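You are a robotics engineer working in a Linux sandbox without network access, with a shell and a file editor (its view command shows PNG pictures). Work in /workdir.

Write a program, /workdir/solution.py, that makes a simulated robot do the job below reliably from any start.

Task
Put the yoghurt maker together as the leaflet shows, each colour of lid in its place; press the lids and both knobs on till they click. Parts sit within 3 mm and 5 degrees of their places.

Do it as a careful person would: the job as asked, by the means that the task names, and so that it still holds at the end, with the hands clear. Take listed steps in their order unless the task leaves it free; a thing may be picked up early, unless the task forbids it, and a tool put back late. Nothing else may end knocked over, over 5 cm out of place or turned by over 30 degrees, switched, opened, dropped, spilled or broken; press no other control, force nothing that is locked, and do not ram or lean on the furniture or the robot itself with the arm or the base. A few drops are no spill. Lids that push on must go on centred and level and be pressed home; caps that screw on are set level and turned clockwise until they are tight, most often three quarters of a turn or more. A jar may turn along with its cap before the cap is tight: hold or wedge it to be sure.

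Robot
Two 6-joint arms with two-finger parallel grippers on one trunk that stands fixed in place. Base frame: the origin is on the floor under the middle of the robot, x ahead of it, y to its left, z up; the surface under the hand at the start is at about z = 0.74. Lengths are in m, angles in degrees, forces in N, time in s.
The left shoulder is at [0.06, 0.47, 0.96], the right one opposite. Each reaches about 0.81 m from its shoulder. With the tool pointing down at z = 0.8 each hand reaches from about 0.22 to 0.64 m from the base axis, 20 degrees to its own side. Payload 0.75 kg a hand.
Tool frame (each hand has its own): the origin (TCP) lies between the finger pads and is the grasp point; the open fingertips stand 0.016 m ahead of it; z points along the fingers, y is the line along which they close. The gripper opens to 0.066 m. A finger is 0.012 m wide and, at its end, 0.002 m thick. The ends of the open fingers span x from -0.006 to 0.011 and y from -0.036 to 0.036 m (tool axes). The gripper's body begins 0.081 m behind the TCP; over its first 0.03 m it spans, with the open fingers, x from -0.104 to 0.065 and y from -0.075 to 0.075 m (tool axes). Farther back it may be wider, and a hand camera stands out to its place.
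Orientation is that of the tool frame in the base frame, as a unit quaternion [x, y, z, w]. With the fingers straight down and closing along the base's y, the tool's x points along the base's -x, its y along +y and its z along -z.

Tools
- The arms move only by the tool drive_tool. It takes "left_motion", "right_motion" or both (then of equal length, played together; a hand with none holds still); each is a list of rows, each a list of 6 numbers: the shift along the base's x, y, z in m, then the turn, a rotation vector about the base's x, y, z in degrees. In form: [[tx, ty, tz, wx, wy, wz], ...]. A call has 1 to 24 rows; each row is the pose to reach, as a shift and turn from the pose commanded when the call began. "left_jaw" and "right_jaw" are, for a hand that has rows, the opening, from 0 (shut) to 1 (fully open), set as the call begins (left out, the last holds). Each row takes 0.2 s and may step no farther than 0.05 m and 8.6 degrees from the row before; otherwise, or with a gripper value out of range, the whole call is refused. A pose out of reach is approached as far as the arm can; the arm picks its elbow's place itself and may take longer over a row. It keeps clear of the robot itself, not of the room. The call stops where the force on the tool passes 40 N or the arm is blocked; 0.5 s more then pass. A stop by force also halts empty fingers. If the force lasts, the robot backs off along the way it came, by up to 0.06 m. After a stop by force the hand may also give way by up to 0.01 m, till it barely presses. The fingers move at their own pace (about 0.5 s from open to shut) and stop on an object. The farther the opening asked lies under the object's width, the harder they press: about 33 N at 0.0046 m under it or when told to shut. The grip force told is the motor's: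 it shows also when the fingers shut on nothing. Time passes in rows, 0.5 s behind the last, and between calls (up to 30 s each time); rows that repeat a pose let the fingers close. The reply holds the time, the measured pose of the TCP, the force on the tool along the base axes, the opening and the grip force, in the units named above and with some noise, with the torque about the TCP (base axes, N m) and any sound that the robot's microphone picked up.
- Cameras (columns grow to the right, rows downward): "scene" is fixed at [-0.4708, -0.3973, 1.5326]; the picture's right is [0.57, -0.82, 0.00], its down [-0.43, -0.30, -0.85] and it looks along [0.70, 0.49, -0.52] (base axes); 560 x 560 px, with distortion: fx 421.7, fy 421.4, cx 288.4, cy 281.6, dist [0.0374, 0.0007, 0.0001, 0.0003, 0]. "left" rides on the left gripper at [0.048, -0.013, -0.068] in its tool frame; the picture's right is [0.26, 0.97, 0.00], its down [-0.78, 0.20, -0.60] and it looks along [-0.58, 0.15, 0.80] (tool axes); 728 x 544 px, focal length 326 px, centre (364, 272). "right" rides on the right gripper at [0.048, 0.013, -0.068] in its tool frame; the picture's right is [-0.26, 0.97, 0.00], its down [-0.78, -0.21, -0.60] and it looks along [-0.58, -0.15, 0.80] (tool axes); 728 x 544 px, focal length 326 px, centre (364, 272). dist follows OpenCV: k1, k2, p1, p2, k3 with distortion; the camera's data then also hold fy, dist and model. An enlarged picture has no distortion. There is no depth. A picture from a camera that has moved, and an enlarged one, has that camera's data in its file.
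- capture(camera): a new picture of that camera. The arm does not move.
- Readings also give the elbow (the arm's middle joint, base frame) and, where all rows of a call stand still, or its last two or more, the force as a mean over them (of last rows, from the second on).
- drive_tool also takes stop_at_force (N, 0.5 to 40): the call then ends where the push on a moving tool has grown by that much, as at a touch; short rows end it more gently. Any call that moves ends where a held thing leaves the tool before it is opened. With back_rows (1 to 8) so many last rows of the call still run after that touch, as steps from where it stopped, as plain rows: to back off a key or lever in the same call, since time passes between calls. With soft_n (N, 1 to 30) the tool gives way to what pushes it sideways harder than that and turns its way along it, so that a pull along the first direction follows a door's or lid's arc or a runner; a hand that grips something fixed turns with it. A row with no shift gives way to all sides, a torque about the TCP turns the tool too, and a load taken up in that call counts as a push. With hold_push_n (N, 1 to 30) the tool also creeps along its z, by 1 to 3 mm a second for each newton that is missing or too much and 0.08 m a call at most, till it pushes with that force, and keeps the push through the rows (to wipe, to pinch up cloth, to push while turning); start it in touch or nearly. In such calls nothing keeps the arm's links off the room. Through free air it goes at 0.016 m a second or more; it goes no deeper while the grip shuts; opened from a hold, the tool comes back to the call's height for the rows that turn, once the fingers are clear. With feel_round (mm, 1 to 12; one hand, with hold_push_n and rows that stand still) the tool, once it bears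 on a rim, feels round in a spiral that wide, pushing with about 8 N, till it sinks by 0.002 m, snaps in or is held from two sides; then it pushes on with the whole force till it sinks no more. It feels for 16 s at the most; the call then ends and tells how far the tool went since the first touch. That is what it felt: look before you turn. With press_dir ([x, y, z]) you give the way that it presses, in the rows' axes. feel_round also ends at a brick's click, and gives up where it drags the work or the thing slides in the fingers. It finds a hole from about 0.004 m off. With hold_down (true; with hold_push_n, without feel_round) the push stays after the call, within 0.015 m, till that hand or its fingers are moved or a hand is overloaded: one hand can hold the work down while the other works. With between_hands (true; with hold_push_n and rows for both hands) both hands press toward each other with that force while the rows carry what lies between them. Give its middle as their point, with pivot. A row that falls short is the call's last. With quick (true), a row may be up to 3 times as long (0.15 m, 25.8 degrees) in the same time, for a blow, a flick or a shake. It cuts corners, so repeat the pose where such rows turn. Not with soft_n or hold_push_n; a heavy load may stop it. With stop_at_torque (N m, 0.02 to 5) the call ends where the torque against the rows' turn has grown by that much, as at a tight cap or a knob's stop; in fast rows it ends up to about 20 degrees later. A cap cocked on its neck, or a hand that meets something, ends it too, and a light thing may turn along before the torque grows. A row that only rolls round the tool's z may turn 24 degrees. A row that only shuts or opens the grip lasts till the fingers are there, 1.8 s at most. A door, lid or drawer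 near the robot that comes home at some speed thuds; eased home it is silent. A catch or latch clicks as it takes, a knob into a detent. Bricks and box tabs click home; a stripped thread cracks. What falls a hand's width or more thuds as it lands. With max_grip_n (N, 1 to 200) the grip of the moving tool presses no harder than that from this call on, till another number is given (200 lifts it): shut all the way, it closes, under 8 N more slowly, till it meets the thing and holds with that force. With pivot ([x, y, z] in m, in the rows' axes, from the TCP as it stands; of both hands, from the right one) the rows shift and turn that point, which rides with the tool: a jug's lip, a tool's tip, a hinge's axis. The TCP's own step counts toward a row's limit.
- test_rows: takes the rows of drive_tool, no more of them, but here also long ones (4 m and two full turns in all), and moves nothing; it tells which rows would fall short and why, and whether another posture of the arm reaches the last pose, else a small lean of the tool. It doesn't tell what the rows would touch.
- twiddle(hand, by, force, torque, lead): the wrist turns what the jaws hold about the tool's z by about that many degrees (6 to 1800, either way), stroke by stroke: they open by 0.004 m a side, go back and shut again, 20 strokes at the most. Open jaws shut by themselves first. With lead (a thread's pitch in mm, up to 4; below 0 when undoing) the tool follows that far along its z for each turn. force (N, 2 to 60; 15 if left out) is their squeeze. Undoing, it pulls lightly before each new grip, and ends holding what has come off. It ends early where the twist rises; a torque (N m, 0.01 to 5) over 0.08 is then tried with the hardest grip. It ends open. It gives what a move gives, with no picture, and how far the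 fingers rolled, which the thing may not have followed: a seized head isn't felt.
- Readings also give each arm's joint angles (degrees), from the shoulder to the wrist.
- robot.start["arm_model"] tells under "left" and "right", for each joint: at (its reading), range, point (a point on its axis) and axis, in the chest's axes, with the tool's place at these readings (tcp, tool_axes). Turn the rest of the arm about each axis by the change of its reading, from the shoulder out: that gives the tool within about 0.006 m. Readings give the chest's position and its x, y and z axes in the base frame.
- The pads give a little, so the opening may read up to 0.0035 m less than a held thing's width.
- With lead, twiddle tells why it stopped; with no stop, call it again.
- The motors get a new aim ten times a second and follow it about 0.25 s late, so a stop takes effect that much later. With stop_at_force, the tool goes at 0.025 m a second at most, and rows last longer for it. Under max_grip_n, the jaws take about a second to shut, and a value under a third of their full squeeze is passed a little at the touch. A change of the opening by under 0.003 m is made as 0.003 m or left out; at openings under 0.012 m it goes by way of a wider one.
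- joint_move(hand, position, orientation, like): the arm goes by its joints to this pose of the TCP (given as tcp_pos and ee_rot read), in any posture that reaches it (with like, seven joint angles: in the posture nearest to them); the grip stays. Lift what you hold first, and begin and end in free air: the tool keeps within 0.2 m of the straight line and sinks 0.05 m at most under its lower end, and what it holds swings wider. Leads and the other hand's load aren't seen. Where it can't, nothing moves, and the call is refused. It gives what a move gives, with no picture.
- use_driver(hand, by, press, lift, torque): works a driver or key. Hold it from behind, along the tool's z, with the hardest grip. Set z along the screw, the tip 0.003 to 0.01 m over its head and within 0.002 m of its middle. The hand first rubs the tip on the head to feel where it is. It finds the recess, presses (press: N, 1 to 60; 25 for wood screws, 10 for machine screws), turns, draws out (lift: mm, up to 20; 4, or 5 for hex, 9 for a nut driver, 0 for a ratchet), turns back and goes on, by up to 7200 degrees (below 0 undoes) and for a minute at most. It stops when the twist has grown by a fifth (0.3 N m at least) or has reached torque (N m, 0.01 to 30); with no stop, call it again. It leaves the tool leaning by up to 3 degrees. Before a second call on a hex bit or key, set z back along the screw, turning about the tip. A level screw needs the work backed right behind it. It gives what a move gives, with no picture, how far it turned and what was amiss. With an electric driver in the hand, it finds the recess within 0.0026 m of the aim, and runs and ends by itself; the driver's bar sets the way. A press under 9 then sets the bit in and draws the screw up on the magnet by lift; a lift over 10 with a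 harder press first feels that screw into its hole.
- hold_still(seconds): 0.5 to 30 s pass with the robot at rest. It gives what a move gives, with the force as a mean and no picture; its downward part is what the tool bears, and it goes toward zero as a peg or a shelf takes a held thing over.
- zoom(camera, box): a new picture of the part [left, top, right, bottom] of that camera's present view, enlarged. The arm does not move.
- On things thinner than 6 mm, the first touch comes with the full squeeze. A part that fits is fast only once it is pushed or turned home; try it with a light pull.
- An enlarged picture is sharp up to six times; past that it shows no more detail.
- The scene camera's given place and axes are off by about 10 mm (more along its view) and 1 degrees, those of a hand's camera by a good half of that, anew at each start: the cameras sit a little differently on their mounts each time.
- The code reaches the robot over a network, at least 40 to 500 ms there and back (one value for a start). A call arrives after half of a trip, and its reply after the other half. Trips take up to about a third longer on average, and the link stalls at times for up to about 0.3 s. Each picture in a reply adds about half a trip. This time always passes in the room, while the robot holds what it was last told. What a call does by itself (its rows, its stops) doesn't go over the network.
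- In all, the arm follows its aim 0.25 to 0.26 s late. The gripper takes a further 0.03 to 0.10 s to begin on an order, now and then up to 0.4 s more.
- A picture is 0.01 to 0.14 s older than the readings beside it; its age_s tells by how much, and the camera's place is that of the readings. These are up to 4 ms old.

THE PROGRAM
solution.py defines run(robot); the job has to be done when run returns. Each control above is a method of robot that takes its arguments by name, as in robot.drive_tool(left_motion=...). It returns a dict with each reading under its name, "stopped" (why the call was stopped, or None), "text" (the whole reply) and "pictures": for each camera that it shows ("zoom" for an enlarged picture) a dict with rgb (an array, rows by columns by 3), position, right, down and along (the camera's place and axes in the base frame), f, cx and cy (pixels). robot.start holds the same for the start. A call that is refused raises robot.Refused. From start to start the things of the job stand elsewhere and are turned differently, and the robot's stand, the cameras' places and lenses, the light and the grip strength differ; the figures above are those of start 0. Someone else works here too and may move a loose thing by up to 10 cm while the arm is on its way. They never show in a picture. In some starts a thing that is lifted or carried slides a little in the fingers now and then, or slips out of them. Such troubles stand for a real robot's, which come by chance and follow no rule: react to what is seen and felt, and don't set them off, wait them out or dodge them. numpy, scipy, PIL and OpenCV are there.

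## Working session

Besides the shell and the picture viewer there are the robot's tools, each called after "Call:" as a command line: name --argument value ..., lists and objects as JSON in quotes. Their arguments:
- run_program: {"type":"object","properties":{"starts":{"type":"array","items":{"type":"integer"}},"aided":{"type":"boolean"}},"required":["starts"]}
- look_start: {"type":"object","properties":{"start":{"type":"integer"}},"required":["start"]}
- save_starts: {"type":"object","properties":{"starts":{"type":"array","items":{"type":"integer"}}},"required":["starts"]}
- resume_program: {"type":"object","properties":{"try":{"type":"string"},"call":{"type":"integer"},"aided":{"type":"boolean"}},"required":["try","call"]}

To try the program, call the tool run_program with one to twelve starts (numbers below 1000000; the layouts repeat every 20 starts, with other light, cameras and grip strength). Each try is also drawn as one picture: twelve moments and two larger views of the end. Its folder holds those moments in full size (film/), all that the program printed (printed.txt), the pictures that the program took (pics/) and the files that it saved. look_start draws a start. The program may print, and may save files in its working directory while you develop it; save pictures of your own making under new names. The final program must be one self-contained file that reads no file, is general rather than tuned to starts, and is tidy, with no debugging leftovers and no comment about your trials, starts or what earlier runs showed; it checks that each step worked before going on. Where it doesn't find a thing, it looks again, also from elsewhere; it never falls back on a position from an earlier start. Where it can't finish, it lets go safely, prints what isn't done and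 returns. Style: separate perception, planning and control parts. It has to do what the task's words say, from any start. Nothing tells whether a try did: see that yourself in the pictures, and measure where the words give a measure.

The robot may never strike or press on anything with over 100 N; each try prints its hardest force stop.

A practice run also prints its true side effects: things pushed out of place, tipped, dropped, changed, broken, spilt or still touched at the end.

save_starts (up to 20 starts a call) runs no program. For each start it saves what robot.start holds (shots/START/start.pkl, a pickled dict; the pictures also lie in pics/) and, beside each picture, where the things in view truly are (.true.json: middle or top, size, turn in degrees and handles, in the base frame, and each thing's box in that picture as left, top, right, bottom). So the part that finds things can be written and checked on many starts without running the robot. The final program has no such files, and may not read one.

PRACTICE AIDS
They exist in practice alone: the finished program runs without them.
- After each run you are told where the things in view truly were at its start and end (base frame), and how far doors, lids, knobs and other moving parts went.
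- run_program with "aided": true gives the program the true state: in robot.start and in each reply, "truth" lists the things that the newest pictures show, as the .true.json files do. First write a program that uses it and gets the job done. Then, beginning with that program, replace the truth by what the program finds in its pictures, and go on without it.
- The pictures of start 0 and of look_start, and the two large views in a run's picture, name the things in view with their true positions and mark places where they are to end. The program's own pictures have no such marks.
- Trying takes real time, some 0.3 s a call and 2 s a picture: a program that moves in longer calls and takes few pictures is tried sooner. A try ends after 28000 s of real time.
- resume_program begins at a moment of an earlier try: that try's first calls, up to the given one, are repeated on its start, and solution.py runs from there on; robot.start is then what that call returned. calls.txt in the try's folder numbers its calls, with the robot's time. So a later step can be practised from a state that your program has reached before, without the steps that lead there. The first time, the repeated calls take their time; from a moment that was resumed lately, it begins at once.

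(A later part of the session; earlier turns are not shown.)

View /workdir/w/a.png

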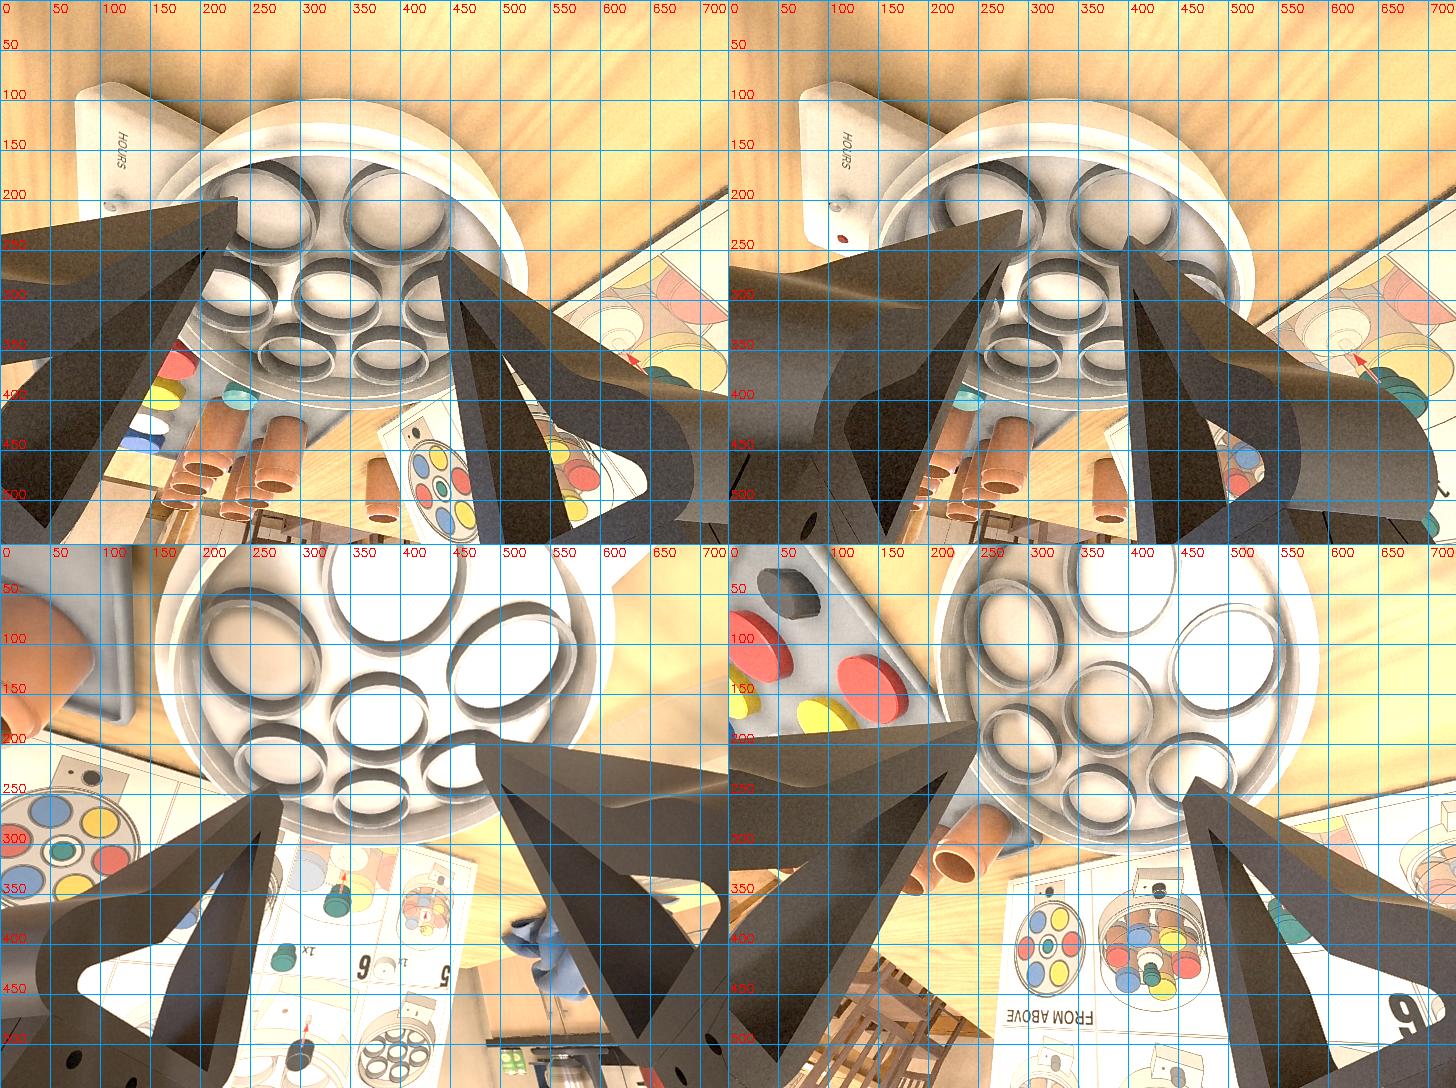

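```bash
cd /workdir && ls -la . src w exp runs && cat src/00_head.py src/10_geometry.py src/20_shapes.py
```

```text
.:
total 48
drwxr-xr-x  9 agent agent 4096 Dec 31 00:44 .
drwxr-xr-x 22 root  root  4096 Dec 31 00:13 ..
drwxr-xr-x  2 agent agent 4096 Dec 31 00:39 exp
drwxr-xr-x  2 agent agent 4096 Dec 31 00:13 pics
drwxr-xr-x  8 agent agent 4096 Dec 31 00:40 runs
drwxr-xr-x 22 agent agent 4096 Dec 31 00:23 shots
-rw-r--r--  1 agent agent 5727 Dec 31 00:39 solution.py
drwxr-xr-x  2 agent agent 4096 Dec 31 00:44 src
drwxr-xr-x  3 agent agent 4096 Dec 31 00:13 start0
drwxr-xr-x  2 agent agent 4096 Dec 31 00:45 w

exp:
total 32
drwxr-xr-x 2 agent agent 4096 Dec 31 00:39 .
drwxr-xr-x 9 agent agent 4096 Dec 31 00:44 ..
-rw-r--r-- 1 agent agent 4060 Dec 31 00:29 base.py
-rw-r--r-- 1 agent agent 1657 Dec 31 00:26 e1.py
-rw-r--r-- 1 agent agent  499 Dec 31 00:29 e2.py
-rw-r--r-- 1 agent agent  508 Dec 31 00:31 e3.py
-rw-r--r-- 1 agent agent 2245 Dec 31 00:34 e4.py
-rw-r--r-- 1 agent agent 1667 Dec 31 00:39 e5.py

runs:
total 32
drwxr-xr-x 8 agent agent 4096 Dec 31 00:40 .
drwxr-xr-x 9 agent agent 4096 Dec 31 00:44 ..
drwxr-xr-x 4 agent agent 4096 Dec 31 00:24 002_start0
drwxr-xr-x 4 agent agent 4096 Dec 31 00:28 003_start0
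drwxr-xr-x 4 agent agent 4096 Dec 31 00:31 004_start0
drwxr-xr-x 4 agent agent 4096 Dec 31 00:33 005_start1
drwxr-xr-x 4 agent agent 4096 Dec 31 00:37 006_start8
drwxr-xr-x 4 agent agent 4096 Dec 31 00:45 007_start8

src:
total 36
drwxr-xr-x 2 agent agent  4096 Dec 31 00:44 .
drwxr-xr-x 9 agent agent  4096 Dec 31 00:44 ..
-rw-r--r-- 1 agent agent   195 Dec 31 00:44 00_head.py
-rw-r--r-- 1 agent agent  2130 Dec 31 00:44 10_geometry.py
-rw-r--r-- 1 agent agent  4373 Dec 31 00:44 20_shapes.py
-rw-r--r-- 1 agent agent 10130 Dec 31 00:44 30_fit.py

w:
total 36224
drwxr-xr-x 2 agent agent    4096 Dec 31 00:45 .
drwxr-xr-x 9 agent agent    4096 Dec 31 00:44 ..
-rw-r--r-- 1 agent agent 2361159 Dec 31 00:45 a.png
-rw-r--r-- 1 agent agent     669 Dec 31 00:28 an1.py
-rw-r--r-- 1 agent agent    1034 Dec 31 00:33 an2.py
-rw-r--r-- 1 agent agent 3110522 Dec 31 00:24 b.png
-rw-r--r-- 1 agent agent   10518 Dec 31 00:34 ba1.pkl
-rw-r--r-- 1 agent agent    4843 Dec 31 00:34 ba1.py
-rw-r--r-- 1 agent agent    7051 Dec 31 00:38 ba2.pkl
-rw-r--r-- 1 agent agent    3367 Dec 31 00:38 ba2.py
-rw-r--r-- 1 agent agent    1510 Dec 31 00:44 cal1.py
-rw-r--r-- 1 agent agent    2239 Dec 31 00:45 cal2.py
-rw-r--r-- 1 agent agent     779 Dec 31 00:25 chk.py
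-rw-r--r-- 1 agent agent     937 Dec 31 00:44 core.py
-rw-r--r-- 1 agent agent    1430 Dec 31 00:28 kin.py
-rw-r--r-- 1 agent agent 6358823 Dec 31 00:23 m0.png
-rw-r--r-- 1 agent agent 6331239 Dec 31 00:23 m12.png
-rw-r--r-- 1 agent agent 6498470 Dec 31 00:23 m16.png
-rw-r--r-- 1 agent agent 6217722 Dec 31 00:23 m4.png
-rw-r--r-- 1 agent agent 6123486 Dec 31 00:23 m8.png
-rw-r--r-- 1 agent agent    1412 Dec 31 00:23 mont.py
-rw-r--r-- 1 agent agent    2351 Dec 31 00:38 prof.py
-rw-r--r-- 1 agent agent    2246 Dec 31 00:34 vis.py
"""Assembles the yoghurt maker."""

from dataclasses import dataclass, field

import cv2
import numpy as np
from scipy.optimize import least_squares
from scipy.spatial.transform import Rotation

# ---------------------------------------------------------------------------
# Geometry. A pose is a 4 x 4 matrix; lengths are in m, angles in radians.
# ---------------------------------------------------------------------------

MM = 1e-3
DEG = np.pi / 180
UP = np.array([0.0, 0.0, 1.0])


def turn(vector):
    """Rotation matrix (or matrices) of a rotation vector."""
    return Rotation.from_rotvec(vector).as_matrix()


def turn_vector(matrix):
    return Rotation.from_matrix(matrix).as_rotvec()


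def pose_of(position=(0, 0, 0), rotation=None):
    pose = np.eye(4)
    pose[:3, 3] = position
    if rotation is not None:
        pose[:3, :3] = rotation
    return pose


def inverse(pose):
    return pose_of(-pose[:3, :3].T @ pose[:3, 3], pose[:3, :3].T)


def carry(pose, points):
    """Points of the pose's frame, in the outer frame."""
    return np.asarray(points, float) @ pose[:3, :3].T + pose[:3, 3]


def shifted(pose, shift):
    return pose_of(pose[:3, 3] + shift, pose[:3, :3])


def twisted(pose, twist, pivot):
    """The pose turned by twist[3:] about the pivot, then shifted by twist[:3]."""
    spin = turn(twist[3:])
    return pose_of(pivot + spin @ (pose[:3, 3] - pivot) + twist[:3], spin @ pose[:3, :3])


def difference(goal, pose):
    """Shift and turn that lead from a pose to the goal."""
    return np.r_[goal[:3, 3] - pose[:3, 3], turn_vector(goal[:3, :3] @ pose[:3, :3].T)]


def unit(vectors):
    return vectors / np.maximum(np.linalg.norm(vectors, axis=-1, keepdims=True), 1e-12)


def length(vector):
    return float(np.linalg.norm(vector))


def level(angle):
    """Horizontal unit vector with this bearing."""
    return np.array([np.cos(angle), np.sin(angle), 0.0])


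def bearing(vector):
    return float(np.arctan2(vector[1], vector[0]))


def wrapped(angle):
    return (angle + np.pi) % (2 * np.pi) - np.pi


def aligning(start, end):
    """Rotation vector of the shortest turn from one unit vector to another."""
    axis = np.cross(start, end)
    return unit(axis) * np.arctan2(length(axis), start @ end)


def tilt_of(pose):
    return length(aligning(pose[:3, 2], UP))


# ---------------------------------------------------------------------------
# The things of the job, as solids of revolution with their foot at z = 0.
# ---------------------------------------------------------------------------


class Shape:
    """What a thing shows to a camera and what it hides.

    rings:  x, y, r, z, near, far: a round edge; near and far are the signs of the change in
            lightness going outward across it, on the camera's side and beyond (0: either).
    sides:  x, y, r, z0, z1: a cylinder, seen as two straight outlines.
    solids: x, y, inner r, outer r, z0, z1: a tube that hides what is behind it.
    lines:  x0, y0, z0, x1, y1, z1: a straight edge.
    """

    def __init__(self, rings=(), sides=(), solids=(), lines=(), scale=MM):
        self.rings = np.reshape(rings, (-1, 6)) * ([scale] * 4 + [1, 1])
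        self.sides = np.reshape(sides, (-1, 5)) * scale
        self.solids = np.reshape(solids, (-1, 6)) * scale
        self.lines = np.reshape(lines, (-1, 6)) * scale

    def at(self, offset):
        x, y, z = offset
        return Shape(self.rings + [x, y, 0, z, 0, 0], self.sides + [x, y, 0, z, z],
                     self.solids + [x, y, 0, 0, z, z], self.lines + [x, y, z] * 2, scale=1)

    def __add__(self, other):
        return Shape(*(np.vstack([getattr(self, name), getattr(other, name)])
                       for name in ("rings", "sides", "solids", "lines")), scale=1)

    def blank(self):
        """The same solid without edges."""
        return Shape(solids=self.solids, scale=1)

    def edge_points(self, eye, step):
        """Points on the edges, `step` radians apart as seen from the eye, with the edge's
        direction, the direction outward across it and the expected sign."""
        found = []

        def add(points, along, outward, sign):
            sight = unit(points - eye)
            swept = np.cumsum(np.r_[0.5 * step, np.linalg.norm(np.diff(sight, axis=0), axis=1)])
            keep = np.flatnonzero(np.diff(np.floor(swept / step)) > 0)
            found.append([np.broadcast_to(v, points.shape)[keep] for v in (points, along, outward)]
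                         + [np.broadcast_to(sign, len(points))[keep]])

        def count(size, place):
            return int(np.clip(3 * size / (step * length(place - eye)), 8, 2000))

        for x, y, r, z, near, far in self.rings:
            centre = np.array([x, y, z])
            angle = np.linspace(0, 2 * np.pi, count(2 * np.pi * r, centre))
            outward = np.c_[np.cos(angle), np.sin(angle), 0 * angle]
            facing = outward @ (eye - centre) > r
            add(centre + r * outward, np.cross(UP, outward), outward, np.where(facing, near, far))
        for x, y, r, z0, z1 in self.sides:
            toward = eye[:2] - [x, y]
            if length(toward) > 1.05 * r:
                heights = np.linspace(z0, z1, count(z1 - z0, np.array([x, y, z0])))
                for hand in (-1, 1):
                    outward = level(bearing(toward) + hand * np.arccos(r / length(toward)))
                    add([x, y, 0] + r * outward + np.outer(heights, UP), UP, outward, 0)
        for start, end in self.lines.reshape(-1, 2, 3):
            along = unit(end - start)
            add(np.linspace(start, end, count(length(end - start), start)), along,
                unit(np.cross(along, start - eye)), 0)
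        return [np.concatenate(column) for column in zip(*found)]

    def hides(self, eye, points, margin=-0.2 * MM):
        """Which points lie behind the solids, grown by the margin."""
        ray = points - eye
        flat = ray[:, 0] ** 2 + ray[:, 1] ** 2 + 1e-12
        rise = np.where(np.abs(ray[:, 2]) < 1e-9, 1e-9, ray[:, 2])
        hidden = np.zeros(len(points), bool)
        for x, y, inner, outer, z0, z1 in self.solids:
            offset = eye[:2] - [x, y]
            slope = ray[:, :2] @ offset
            ends = np.clip((np.array([[z0 - margin], [z1 + margin]]) - eye[2]) / rise, 0, 1)
            first, last = ends.min(0), ends.max(0)
            stops = np.array([np.clip(-slope / flat, first, last), first, last])
            square = flat * stops ** 2 + 2 * slope * stops + offset @ offset
            hidden |= ((last > first) & (square[0] < (outer + margin) ** 2)
                       & (square.max(0) > max(inner - margin, 0) ** 2 * (inner > 0)))
        return hidden
```

```bash
cd /workdir && cat src/30_fit.py w/core.py w/kin.py exp/base.py
```

```text
# ---------------------------------------------------------------------------
# Perception: pictures, and fitting a shape's edges to them.
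# ---------------------------------------------------------------------------


class View:
    """A picture and the pose of its camera (x right, y down, z along)."""

    def __init__(self, picture, camera):
        self.rgb = picture["rgb"]
        self.height, self.width = self.rgb.shape[:2]
        self.focal = picture["f"]
        self.centre = np.array([picture["cx"], picture["cy"]]) - 0.5
        self.camera = camera
        smooth = cv2.GaussianBlur(self.rgb.astype(np.float32) / 255, (0, 0), 0.8)
        self.lab = cv2.cvtColor(smooth, cv2.COLOR_RGB2Lab)
        self.covered = np.zeros((self.height, self.width), bool)
        self._fields = {}

    @property
    def eye(self):
        return self.camera[:3, 3]

    def project(self, points):
        local = (points - self.eye) @ self.camera[:3, :3]
        return self.centre + self.focal * local[..., :2] / np.maximum(local[..., 2:], 1e-3)

    def rays(self, pixels):
        slopes = (np.asarray(pixels, float) - self.centre) / self.focal
        local = np.concatenate([slopes, np.ones_like(slopes[..., :1])], axis=-1)
        return unit(local @ self.camera[:3, :3].T)

    def on_plane(self, pixels, height):
        rays = self.rays(pixels)
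        return self.eye + rays * (height - self.eye[2]) / np.minimum(rays[..., 2:], -1e-3)

    def look_up(self, image, pixels):
        columns = np.clip(np.rint(pixels[..., 0]), 0, self.width - 1).astype(int)
        rows = np.clip(np.rint(pixels[..., 1]), 0, self.height - 1).astype(int)
        return image[rows, columns]

    def shows(self, pixels, border=5):
        inside = (pixels > border) & (pixels < [self.width - 1 - border, self.height - 1 - border])
        return inside.all(-1) & ~self.look_up(self.covered, pixels)

    def edge_field(self, blur):
        """For each pixel: the lightness gradient and the doubled direction of the colour
        gradient, both levelled to at most one and spread over `blur` pixels."""
        if not self._fields:
            gx, gy = (cv2.Sobel(self.lab, cv2.CV_32F, *order) / 8 for order in ((1, 0), (0, 1)))
            xx, yy, xy = (gx * gx).sum(2), (gy * gy).sum(2), (gx * gy).sum(2)
            strength = np.sqrt(xx + yy)
            floor = 3 * float(np.median(strength)) + 0.3
            light = 1 / (strength + floor)
            colour = light / (strength + 1e-6)
            field = np.dstack([gx[..., 0] * light, gy[..., 0] * light,
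                               (xx - yy) * colour, 2 * xy * colour])
            field[self.covered] = 0
            self._fields[0] = field
        if blur not in self._fields:
            self._fields[blur] = cv2.GaussianBlur(self._fields[0], (0, 0), blur)
        return self._fields[blur]

    def edge_profiles(self, pixels, normals, reach):
        """Offsets along the normals, and the change of colour there over two pixels."""
        offsets = np.arange(-reach - 1.5, reach + 1.51, 0.5)
        sideways = normals[:, ::-1] * [-1, 1]
        colour = 0
        for step in (-1.5, 0, 1.5):
            spots = (pixels + step * sideways)[:, None] + normals[:, None] * offsets[:, None]
            colour = colour + cv2.remap(self.lab, spots.astype(np.float32), None,
                                        cv2.INTER_LINEAR, borderMode=cv2.BORDER_REPLICATE) / 3
        return offsets[2:-2], colour[:, 4:] - colour[:, :-4]


@dataclass
class Fit:
    """A shape's pose in a picture, and how well the picture bears it out."""

    pose: np.ndarray
    support: float          # share of the edge points in view that lie on an edge
    matched: int            # their number
    strain: float           # distance from the expected pose, in standard deviations
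    spread: np.ndarray      # covariance of the shift of the shape's foot and of its turn

    def good(self, support=0.5, matched=25):
        return self.support >= support and self.matched >= matched


def freedom(pivot, origin, shifts=(0, 0, 0), turns=(0, 0, 0), axes=np.eye(3)):
    """Twists about the origin, one standard deviation each, for shifts along the axes and
    turns about the axes through the pivot."""
    columns = [np.r_[size * axis, 0, 0, 0] for size, axis in zip(shifts, axes.T) if size]
    columns += [size * np.r_[np.cross(axis, origin - pivot), axis]
                for size, axis in zip(turns, axes.T) if size]
    return np.array(columns).T


class EdgeFitter:
    """Finds the pose near an expected one at which a shape's edges lie on the picture's."""

    def __init__(self, view, shape, expected, twists, screens=(), spacing=5):
        self.view, self.shape, self.expected, self.screens = view, shape, expected, screens
        values, vectors = np.linalg.eigh(twists @ twists.T)
        keep = values > 1e-12
        self.twists = vectors[:, keep] * np.sqrt(values[keep])
        self.size = self.twists.shape[1]
        self.step = spacing / view.focal

    def pose(self, x):
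        return twisted(self.expected, self.twists @ x, self.expected[:3, 3])

    def samples(self, x):
        """The visible edge points in the shape's frame, their pixels, normals and signs."""
        view, pose = self.view, self.pose(x)
        eye = carry(inverse(pose), view.eye)
        local, along, outward, sign = self.shape.edge_points(eye, self.step)
        points = carry(pose, local)
        pixels = view.project(points)
        seen = view.shows(pixels) & ((points - view.eye) @ view.camera[:3, 2] > 0.02)
        seen &= ~self.shape.hides(eye, local)
        for shape, place in self.screens:
            back = inverse(place)
            seen &= ~shape.hides(carry(back, view.eye), carry(back, points), 1.2 * MM)
        tangents = unit(view.project(carry(pose, local + 1e-5 * along)) - pixels)
        normals = tangents[:, ::-1] * [-1, 1]
        out = view.project(carry(pose, local + 1e-5 * outward)) - pixels
        normals *= np.where((normals * out).sum(1) < 0, -1, 1)[:, None]
        return local[seen], pixels[seen], normals[seen], sign[seen]

    def scores(self, xs, samples, blur):
        """Mean edge evidence under the samples for each row of xs."""
        stride = max(1, len(samples[0]) // 300)
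        local, _, normals, sign = (column[::stride] for column in samples)
        twists = xs @ self.twists.T
        arms = local @ self.expected[:3, :3].T
        points = arms @ turn(twists[:, 3:]).transpose(0, 2, 1)
        points += (self.expected[:3, 3] + twists[:, :3])[:, None]
        nx, ny = normals.T
        either = np.where(sign == 0, 1.0, 0.4)
        weights = np.c_[0.6 * sign * nx, 0.6 * sign * ny,
                        either * (nx * nx - ny * ny), either * 2 * nx * ny]
        field = self.view.look_up(self.view.edge_field(blur), self.view.project(points))
        return np.einsum("knc,nc->k", field, weights.astype(np.float32)) / len(local)

    def search(self, rng, draws):
        """Cross-entropy search from the prior, on ever sharper edge fields."""
        mean, scatter = np.zeros(self.size), np.eye(self.size) * 1.3 ** 2
        for count, blur in zip([4] + [1] * 7, (4, 4, 2.5, 2.5, 1.5, 1.5, 1, 1)):
            samples = self.samples(mean)
            if len(samples[0]) < 6:
                break
            xs = rng.multivariate_normal(mean, scatter, count * draws)
            worth = self.scores(xs, samples, blur) * (1 - 0.006 * (xs ** 2).sum(1))
            best = xs[np.argsort(-worth)[:max(8, draws // 20)]]
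            mean = best[:len(best) // 2].mean(0)
            scatter = 0.7 * np.atleast_2d(np.cov(best.T)) + 0.3 * scatter * 0.5
        return mean

    def matches(self, samples, reach):
        """For each sample: the offset of the nearest strong edge, and whether there is one."""
        _, pixels, normals, sign = samples
        offsets, change = self.view.edge_profiles(pixels, normals, reach)
        strength = np.linalg.norm(change, axis=2) * (change[..., 0] * sign[:, None] >= 0)
        middle = strength[:, 1:-1]
        peak = (middle >= strength[:, :-2]) & (middle > strength[:, 2:]) & (middle > 1.5)
        worth = peak * np.sqrt(middle) * np.exp(-(offsets[1:-1] / reach) ** 2)
        rows, best = np.arange(len(pixels)), worth.argmax(1) + 1
        before, top, after = (strength[rows, best + k] for k in (-1, 0, 1))
        exact = 0.25 * (before - after) / np.minimum(before - 2 * top + after, -1e-6)
        return offsets[best] + np.clip(exact, -0.5, 0.5), worth.max(1) > 0

    def refine(self, x, reaches=(4, 3, 2, 2)):
        """Robust Gauss-Newton steps onto the nearest edges."""
        view, information = self.view, np.eye(self.size)
        for reach in reaches:
            samples = self.samples(x)
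            local, pixels, normals, _ = samples
            if len(local) < 6:
                return Fit(self.expected, 0.0, 0, 0.0, self.twists @ self.twists.T)
            offsets, found = self.matches(samples, reach)
            targets = pixels + normals * offsets[:, None]

            def misses(at):
                return ((view.project(carry(self.pose(at), local)) - targets) * normals).sum(1)

            miss = misses(x)
            slopes = np.array([misses(x + 1e-3 * e) - miss for e in np.eye(self.size)]).T * 1e3
            for _ in range(3):
                weights = found / (1 + (3 * miss / reach) ** 2) ** 2
                information = (slopes.T * weights) @ slopes + np.eye(self.size)
                x = x - np.linalg.solve(information, (slopes.T * weights) @ miss + x)
                miss = misses(x)
        on_edge = found & (np.abs(miss) < 0.9)
        spread = self.twists @ np.linalg.inv(information) @ self.twists.T
        return Fit(self.pose(x), float(on_edge.mean()), int(on_edge.sum()), length(x), spread)

    def fit(self, tries=2, draws=250):
        rng = np.random.default_rng(0)
        starts = [np.zeros(self.size)] + [self.search(rng, draws) for _ in range(tries)]
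        fits = [self.refine(x) for x in starts]
        return max(fits, key=lambda fit: fit.matched * fit.support * (1 - 0.006 * fit.strain ** 2))


import glob,sys,pickle
for _f in sorted(glob.glob('/workdir/src/*.py')):
    exec(compile(open(_f).read(),_f,'exec'))
from mont import mont
np.set_printoptions(precision=2,suppress=True,linewidth=200)
def campose(pic): return pose_of(pic['position'],Rotation.from_matrix(np.column_stack([pic['right'],pic['down'],pic['along']])).as_matrix())
def dark_mask(v,thr=19):
    m=(v.lab[...,0]<thr).astype(np.uint8)
    m=cv2.morphologyEx(m,cv2.MORPH_OPEN,np.ones((13,13),np.uint8))
    n,l=cv2.connectedComponents(m);keep=set(l[-1])|set(l[:,0])|set(l[:,-1]);keep.discard(0)
    return cv2.dilate(np.isin(l,list(keep)).astype(np.uint8),np.ones((15,15),np.uint8))>0
def draw(v,shape,pose,im=None,col=(0,255,0),screens=()):
    im=v.rgb.copy() if im is None else im
    f=EdgeFitter(v,shape,pose,np.eye(6),screens,spacing=6)
    for u in f.samples(np.zeros(6))[1]: cv2.circle(im,(int(u[0]*16),int(u[1]*16)),12,col,-1,cv2.LINE_AA,4)
    return im
import numpy as np
from scipy.spatial.transform import Rotation as Rot
J=[0,1,3,4,5,6]
class Kin:
    def __init__(s,start,h):
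        m=start['arm_model'][h];c=np.array(start['chest position'])
        s.at=np.radians(np.array(m['at'])[J]);s.pt=np.array(m['point'])[J]+c
        s.ax=np.array(m['axis'])[J];s.ax/=np.linalg.norm(s.ax,axis=1)[:,None]
        s.p0=np.array(m['tcp'])+c;s.R0=Rot.from_matrix(np.array(m['tool_axes']).T).as_matrix()
        s.rng=np.radians(np.array(m['range'])[J])
    def fk(s,q,jac=False):
        R=np.eye(3);t=np.zeros(3);A=[];P=[]
        for i in range(6):
            A.append(R@s.ax[i]);P.append(R@s.pt[i]+t)
            Ri=Rot.from_rotvec(s.ax[i]*(q[i]-s.at[i])).as_matrix()
            t=t+R@(s.pt[i]-Ri@s.pt[i]);R=R@Ri
        p=R@s.p0+t
        if jac:
            A=np.array(A);P=np.array(P)
            return p,R@s.R0,np.vstack([np.cross(A,p-P).T,A.T])
        return p,R@s.R0
    def ik(s,p,R,q):
        q=np.array(q,float)
        for _ in range(50):
            pp,RR,Jm=s.fk(q,True)
            e=np.r_[p-pp,Rot.from_matrix(R@RR.T).as_rotvec()]
            dq=np.linalg.solve(Jm.T@Jm+1e-7*np.eye(6),Jm.T@e)
            q+=dq*min(1,0.3/max(1e-9,np.abs(dq).max()))
            if np.abs(dq).max()<1e-7:break
        return q
def qof(r,h): return np.radians(np.array(r[h+'_joint angles'])[J])
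def pose(r,h): return np.array(r[h+'_tcp_pos']),Rot.from_quat(r[h+'_ee_rot']).as_matrix()
import numpy as np, pickle
from scipy.spatial.transform import Rotation as Rot
SH={'left':np.array([0.06,0.47,0.96]),'right':np.array([0.06,-0.47,0.96])}
def tool_R(psi,theta,flip=False):
    psi=np.radians(psi);t=np.radians(theta)
    z=np.array([np.sin(t)*np.cos(psi),np.sin(t)*np.sin(psi),-np.cos(t)])
    x=np.array([-np.cos(t)*np.cos(psi),-np.cos(t)*np.sin(psi),-np.sin(t)])
    if flip:x=-x
    return np.column_stack([x,np.cross(z,x),z])
def heading(h,p):
    d=np.array(p)[:2]-SH[h][:2]; return np.degrees(np.arctan2(d[1],d[0]))
class Rob:
    def __init__(s,robot):
        s.r=robot;s.log=[];s.last=robot.start
        s.cmd={h:(np.array(robot.start[h+'_tcp_pos']),Rot.from_quat(robot.start[h+'_ee_rot']).as_matrix()) for h in SH}
        s.rec('start',robot.start)
    def rec(s,tag,r,**k):
        if 'left_tcp_pos' in r: s.last=r
        s.log.append(dict(tag=tag,r=r,cmd=dict(s.cmd),last={a:b for a,b in s.last.items() if a not in('pictures','text','truth')},**k)); return r
    def jm(s,h,p,R,tag='jm',**k):
        r=s.r.joint_move(hand=h,position=[float(v) for v in p],orientation=[float(v) for v in Rot.from_matrix(R).as_quat()],**k)
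        s.cmd[h]=(np.array(p,float),R); return s.rec(tag,r,hand=h)
    def go(s,h,p,R=None,tag='go',step=0.03,rstep=6,jaw=None,hold=0,**k):
        p0,R0=s.cmd[h]
        if R is None:R=R0
        d=np.array(p)-p0;w=Rot.from_matrix(R@R0.T).as_rotvec(degrees=True)
        n=int(max(1,np.ceil(np.linalg.norm(d)/step),np.ceil(np.linalg.norm(w)/rstep)))
        if n+hold>24:
            s.go(h,p0+d/2,Rot.from_rotvec(w/2,degrees=True).as_matrix()@R0,tag+'_half',step,rstep,jaw)
            return s.go(h,p,R,tag,step,rstep,jaw,hold,**k)
        rows=[[float(v) for v in np.r_[d,w]*min(1,i/n)] for i in range(1,n+1+hold)]
        a={h+'_motion':rows}
        if jaw is not None:a[h+'_jaw']=jaw
        r=s.r.drive_tool(**a,**k)
        s.cmd[h]=(np.array(p,float),R)
        if r['stopped']:print(tag,'STOPPED',r['stopped'])
        return s.rec(tag,r,hand=h)
    def still(s,t=0.5,tag='still'): return s.rec(tag,s.r.hold_still(seconds=t))
    def cap(s,c,tag='cap'): return s.rec(tag,s.r.capture(camera=c),cam=c)
    def zoom(s,c,box,tag='zoom'): return s.rec(tag,s.r.zoom(camera=c,box=[int(v) for v in box]),cam=c)
    def save(s): pickle.dump(s.log,open('log.pkl','wb'))
    def err(s,h):
        p,R=s.cmd[h];r=s.last
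        return np.round((np.array(r[h+'_tcp_pos'])-p)*1000,1),np.round(Rot.from_matrix(Rot.from_quat(r[h+'_ee_rot']).as_matrix()@R.T).as_rotvec(degrees=True),2)
def project(pic,P):
    d=np.array(P)-pic['position'];z=d@pic['along']
    return np.array([pic['cx']+pic['f']*(d@pic['right'])/z,pic['cy']+pic['f']*(d@pic['down'])/z])
J=[0,1,3,4,5,6]
class Kin:
    def __init__(s,start,h):
        m=start['arm_model'][h];c=np.array(start['chest position'])
        s.at=np.radians(np.array(m['at'])[J]);s.pt=np.array(m['point'])[J]+c
        s.ax=np.array(m['axis'])[J];s.ax/=np.linalg.norm(s.ax,axis=1)[:,None]
        s.p0=np.array(m['tcp'])+c;s.R0=Rot.from_matrix(np.array(m['tool_axes']).T).as_matrix()
        s.rng=np.radians(np.array(m['range'])[J])
    def fk(s,q,jac=False):
        R=np.eye(3);t=np.zeros(3);A=[];P=[]
        for i in range(6):
            A.append(R@s.ax[i]);P.append(R@s.pt[i]+t)
            Ri=Rot.from_rotvec(s.ax[i]*(q[i]-s.at[i])).as_matrix()
            t=t+R@(s.pt[i]-Ri@s.pt[i]);R=R@Ri
        p=R@s.p0+t
        if jac:
            A=np.array(A);P=np.array(P)
            return p,R@s.R0,np.vstack([np.cross(A,p-P).T,A.T])
        return p,R@s.R0
    def ik(s,p,R,q):
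        q=np.array(q,float)
        for _ in range(50):
            pp,RR,Jm=s.fk(q,True)
            e=np.r_[p-pp,Rot.from_matrix(R@RR.T).as_rotvec()]
            dq=np.linalg.solve(Jm.T@Jm+1e-7*np.eye(6),Jm.T@e)
            q+=dq*min(1,0.3/max(1e-9,np.abs(dq).max()))
            if np.abs(dq).max()<1e-7:break
        return q
def qof(r,h): return np.radians(np.array(r[h+'_joint angles'])[J])
def pose(r,h): return np.array(r[h+'_tcp_pos']),Rot.from_quat(r[h+'_ee_rot']).as_matrix()
```

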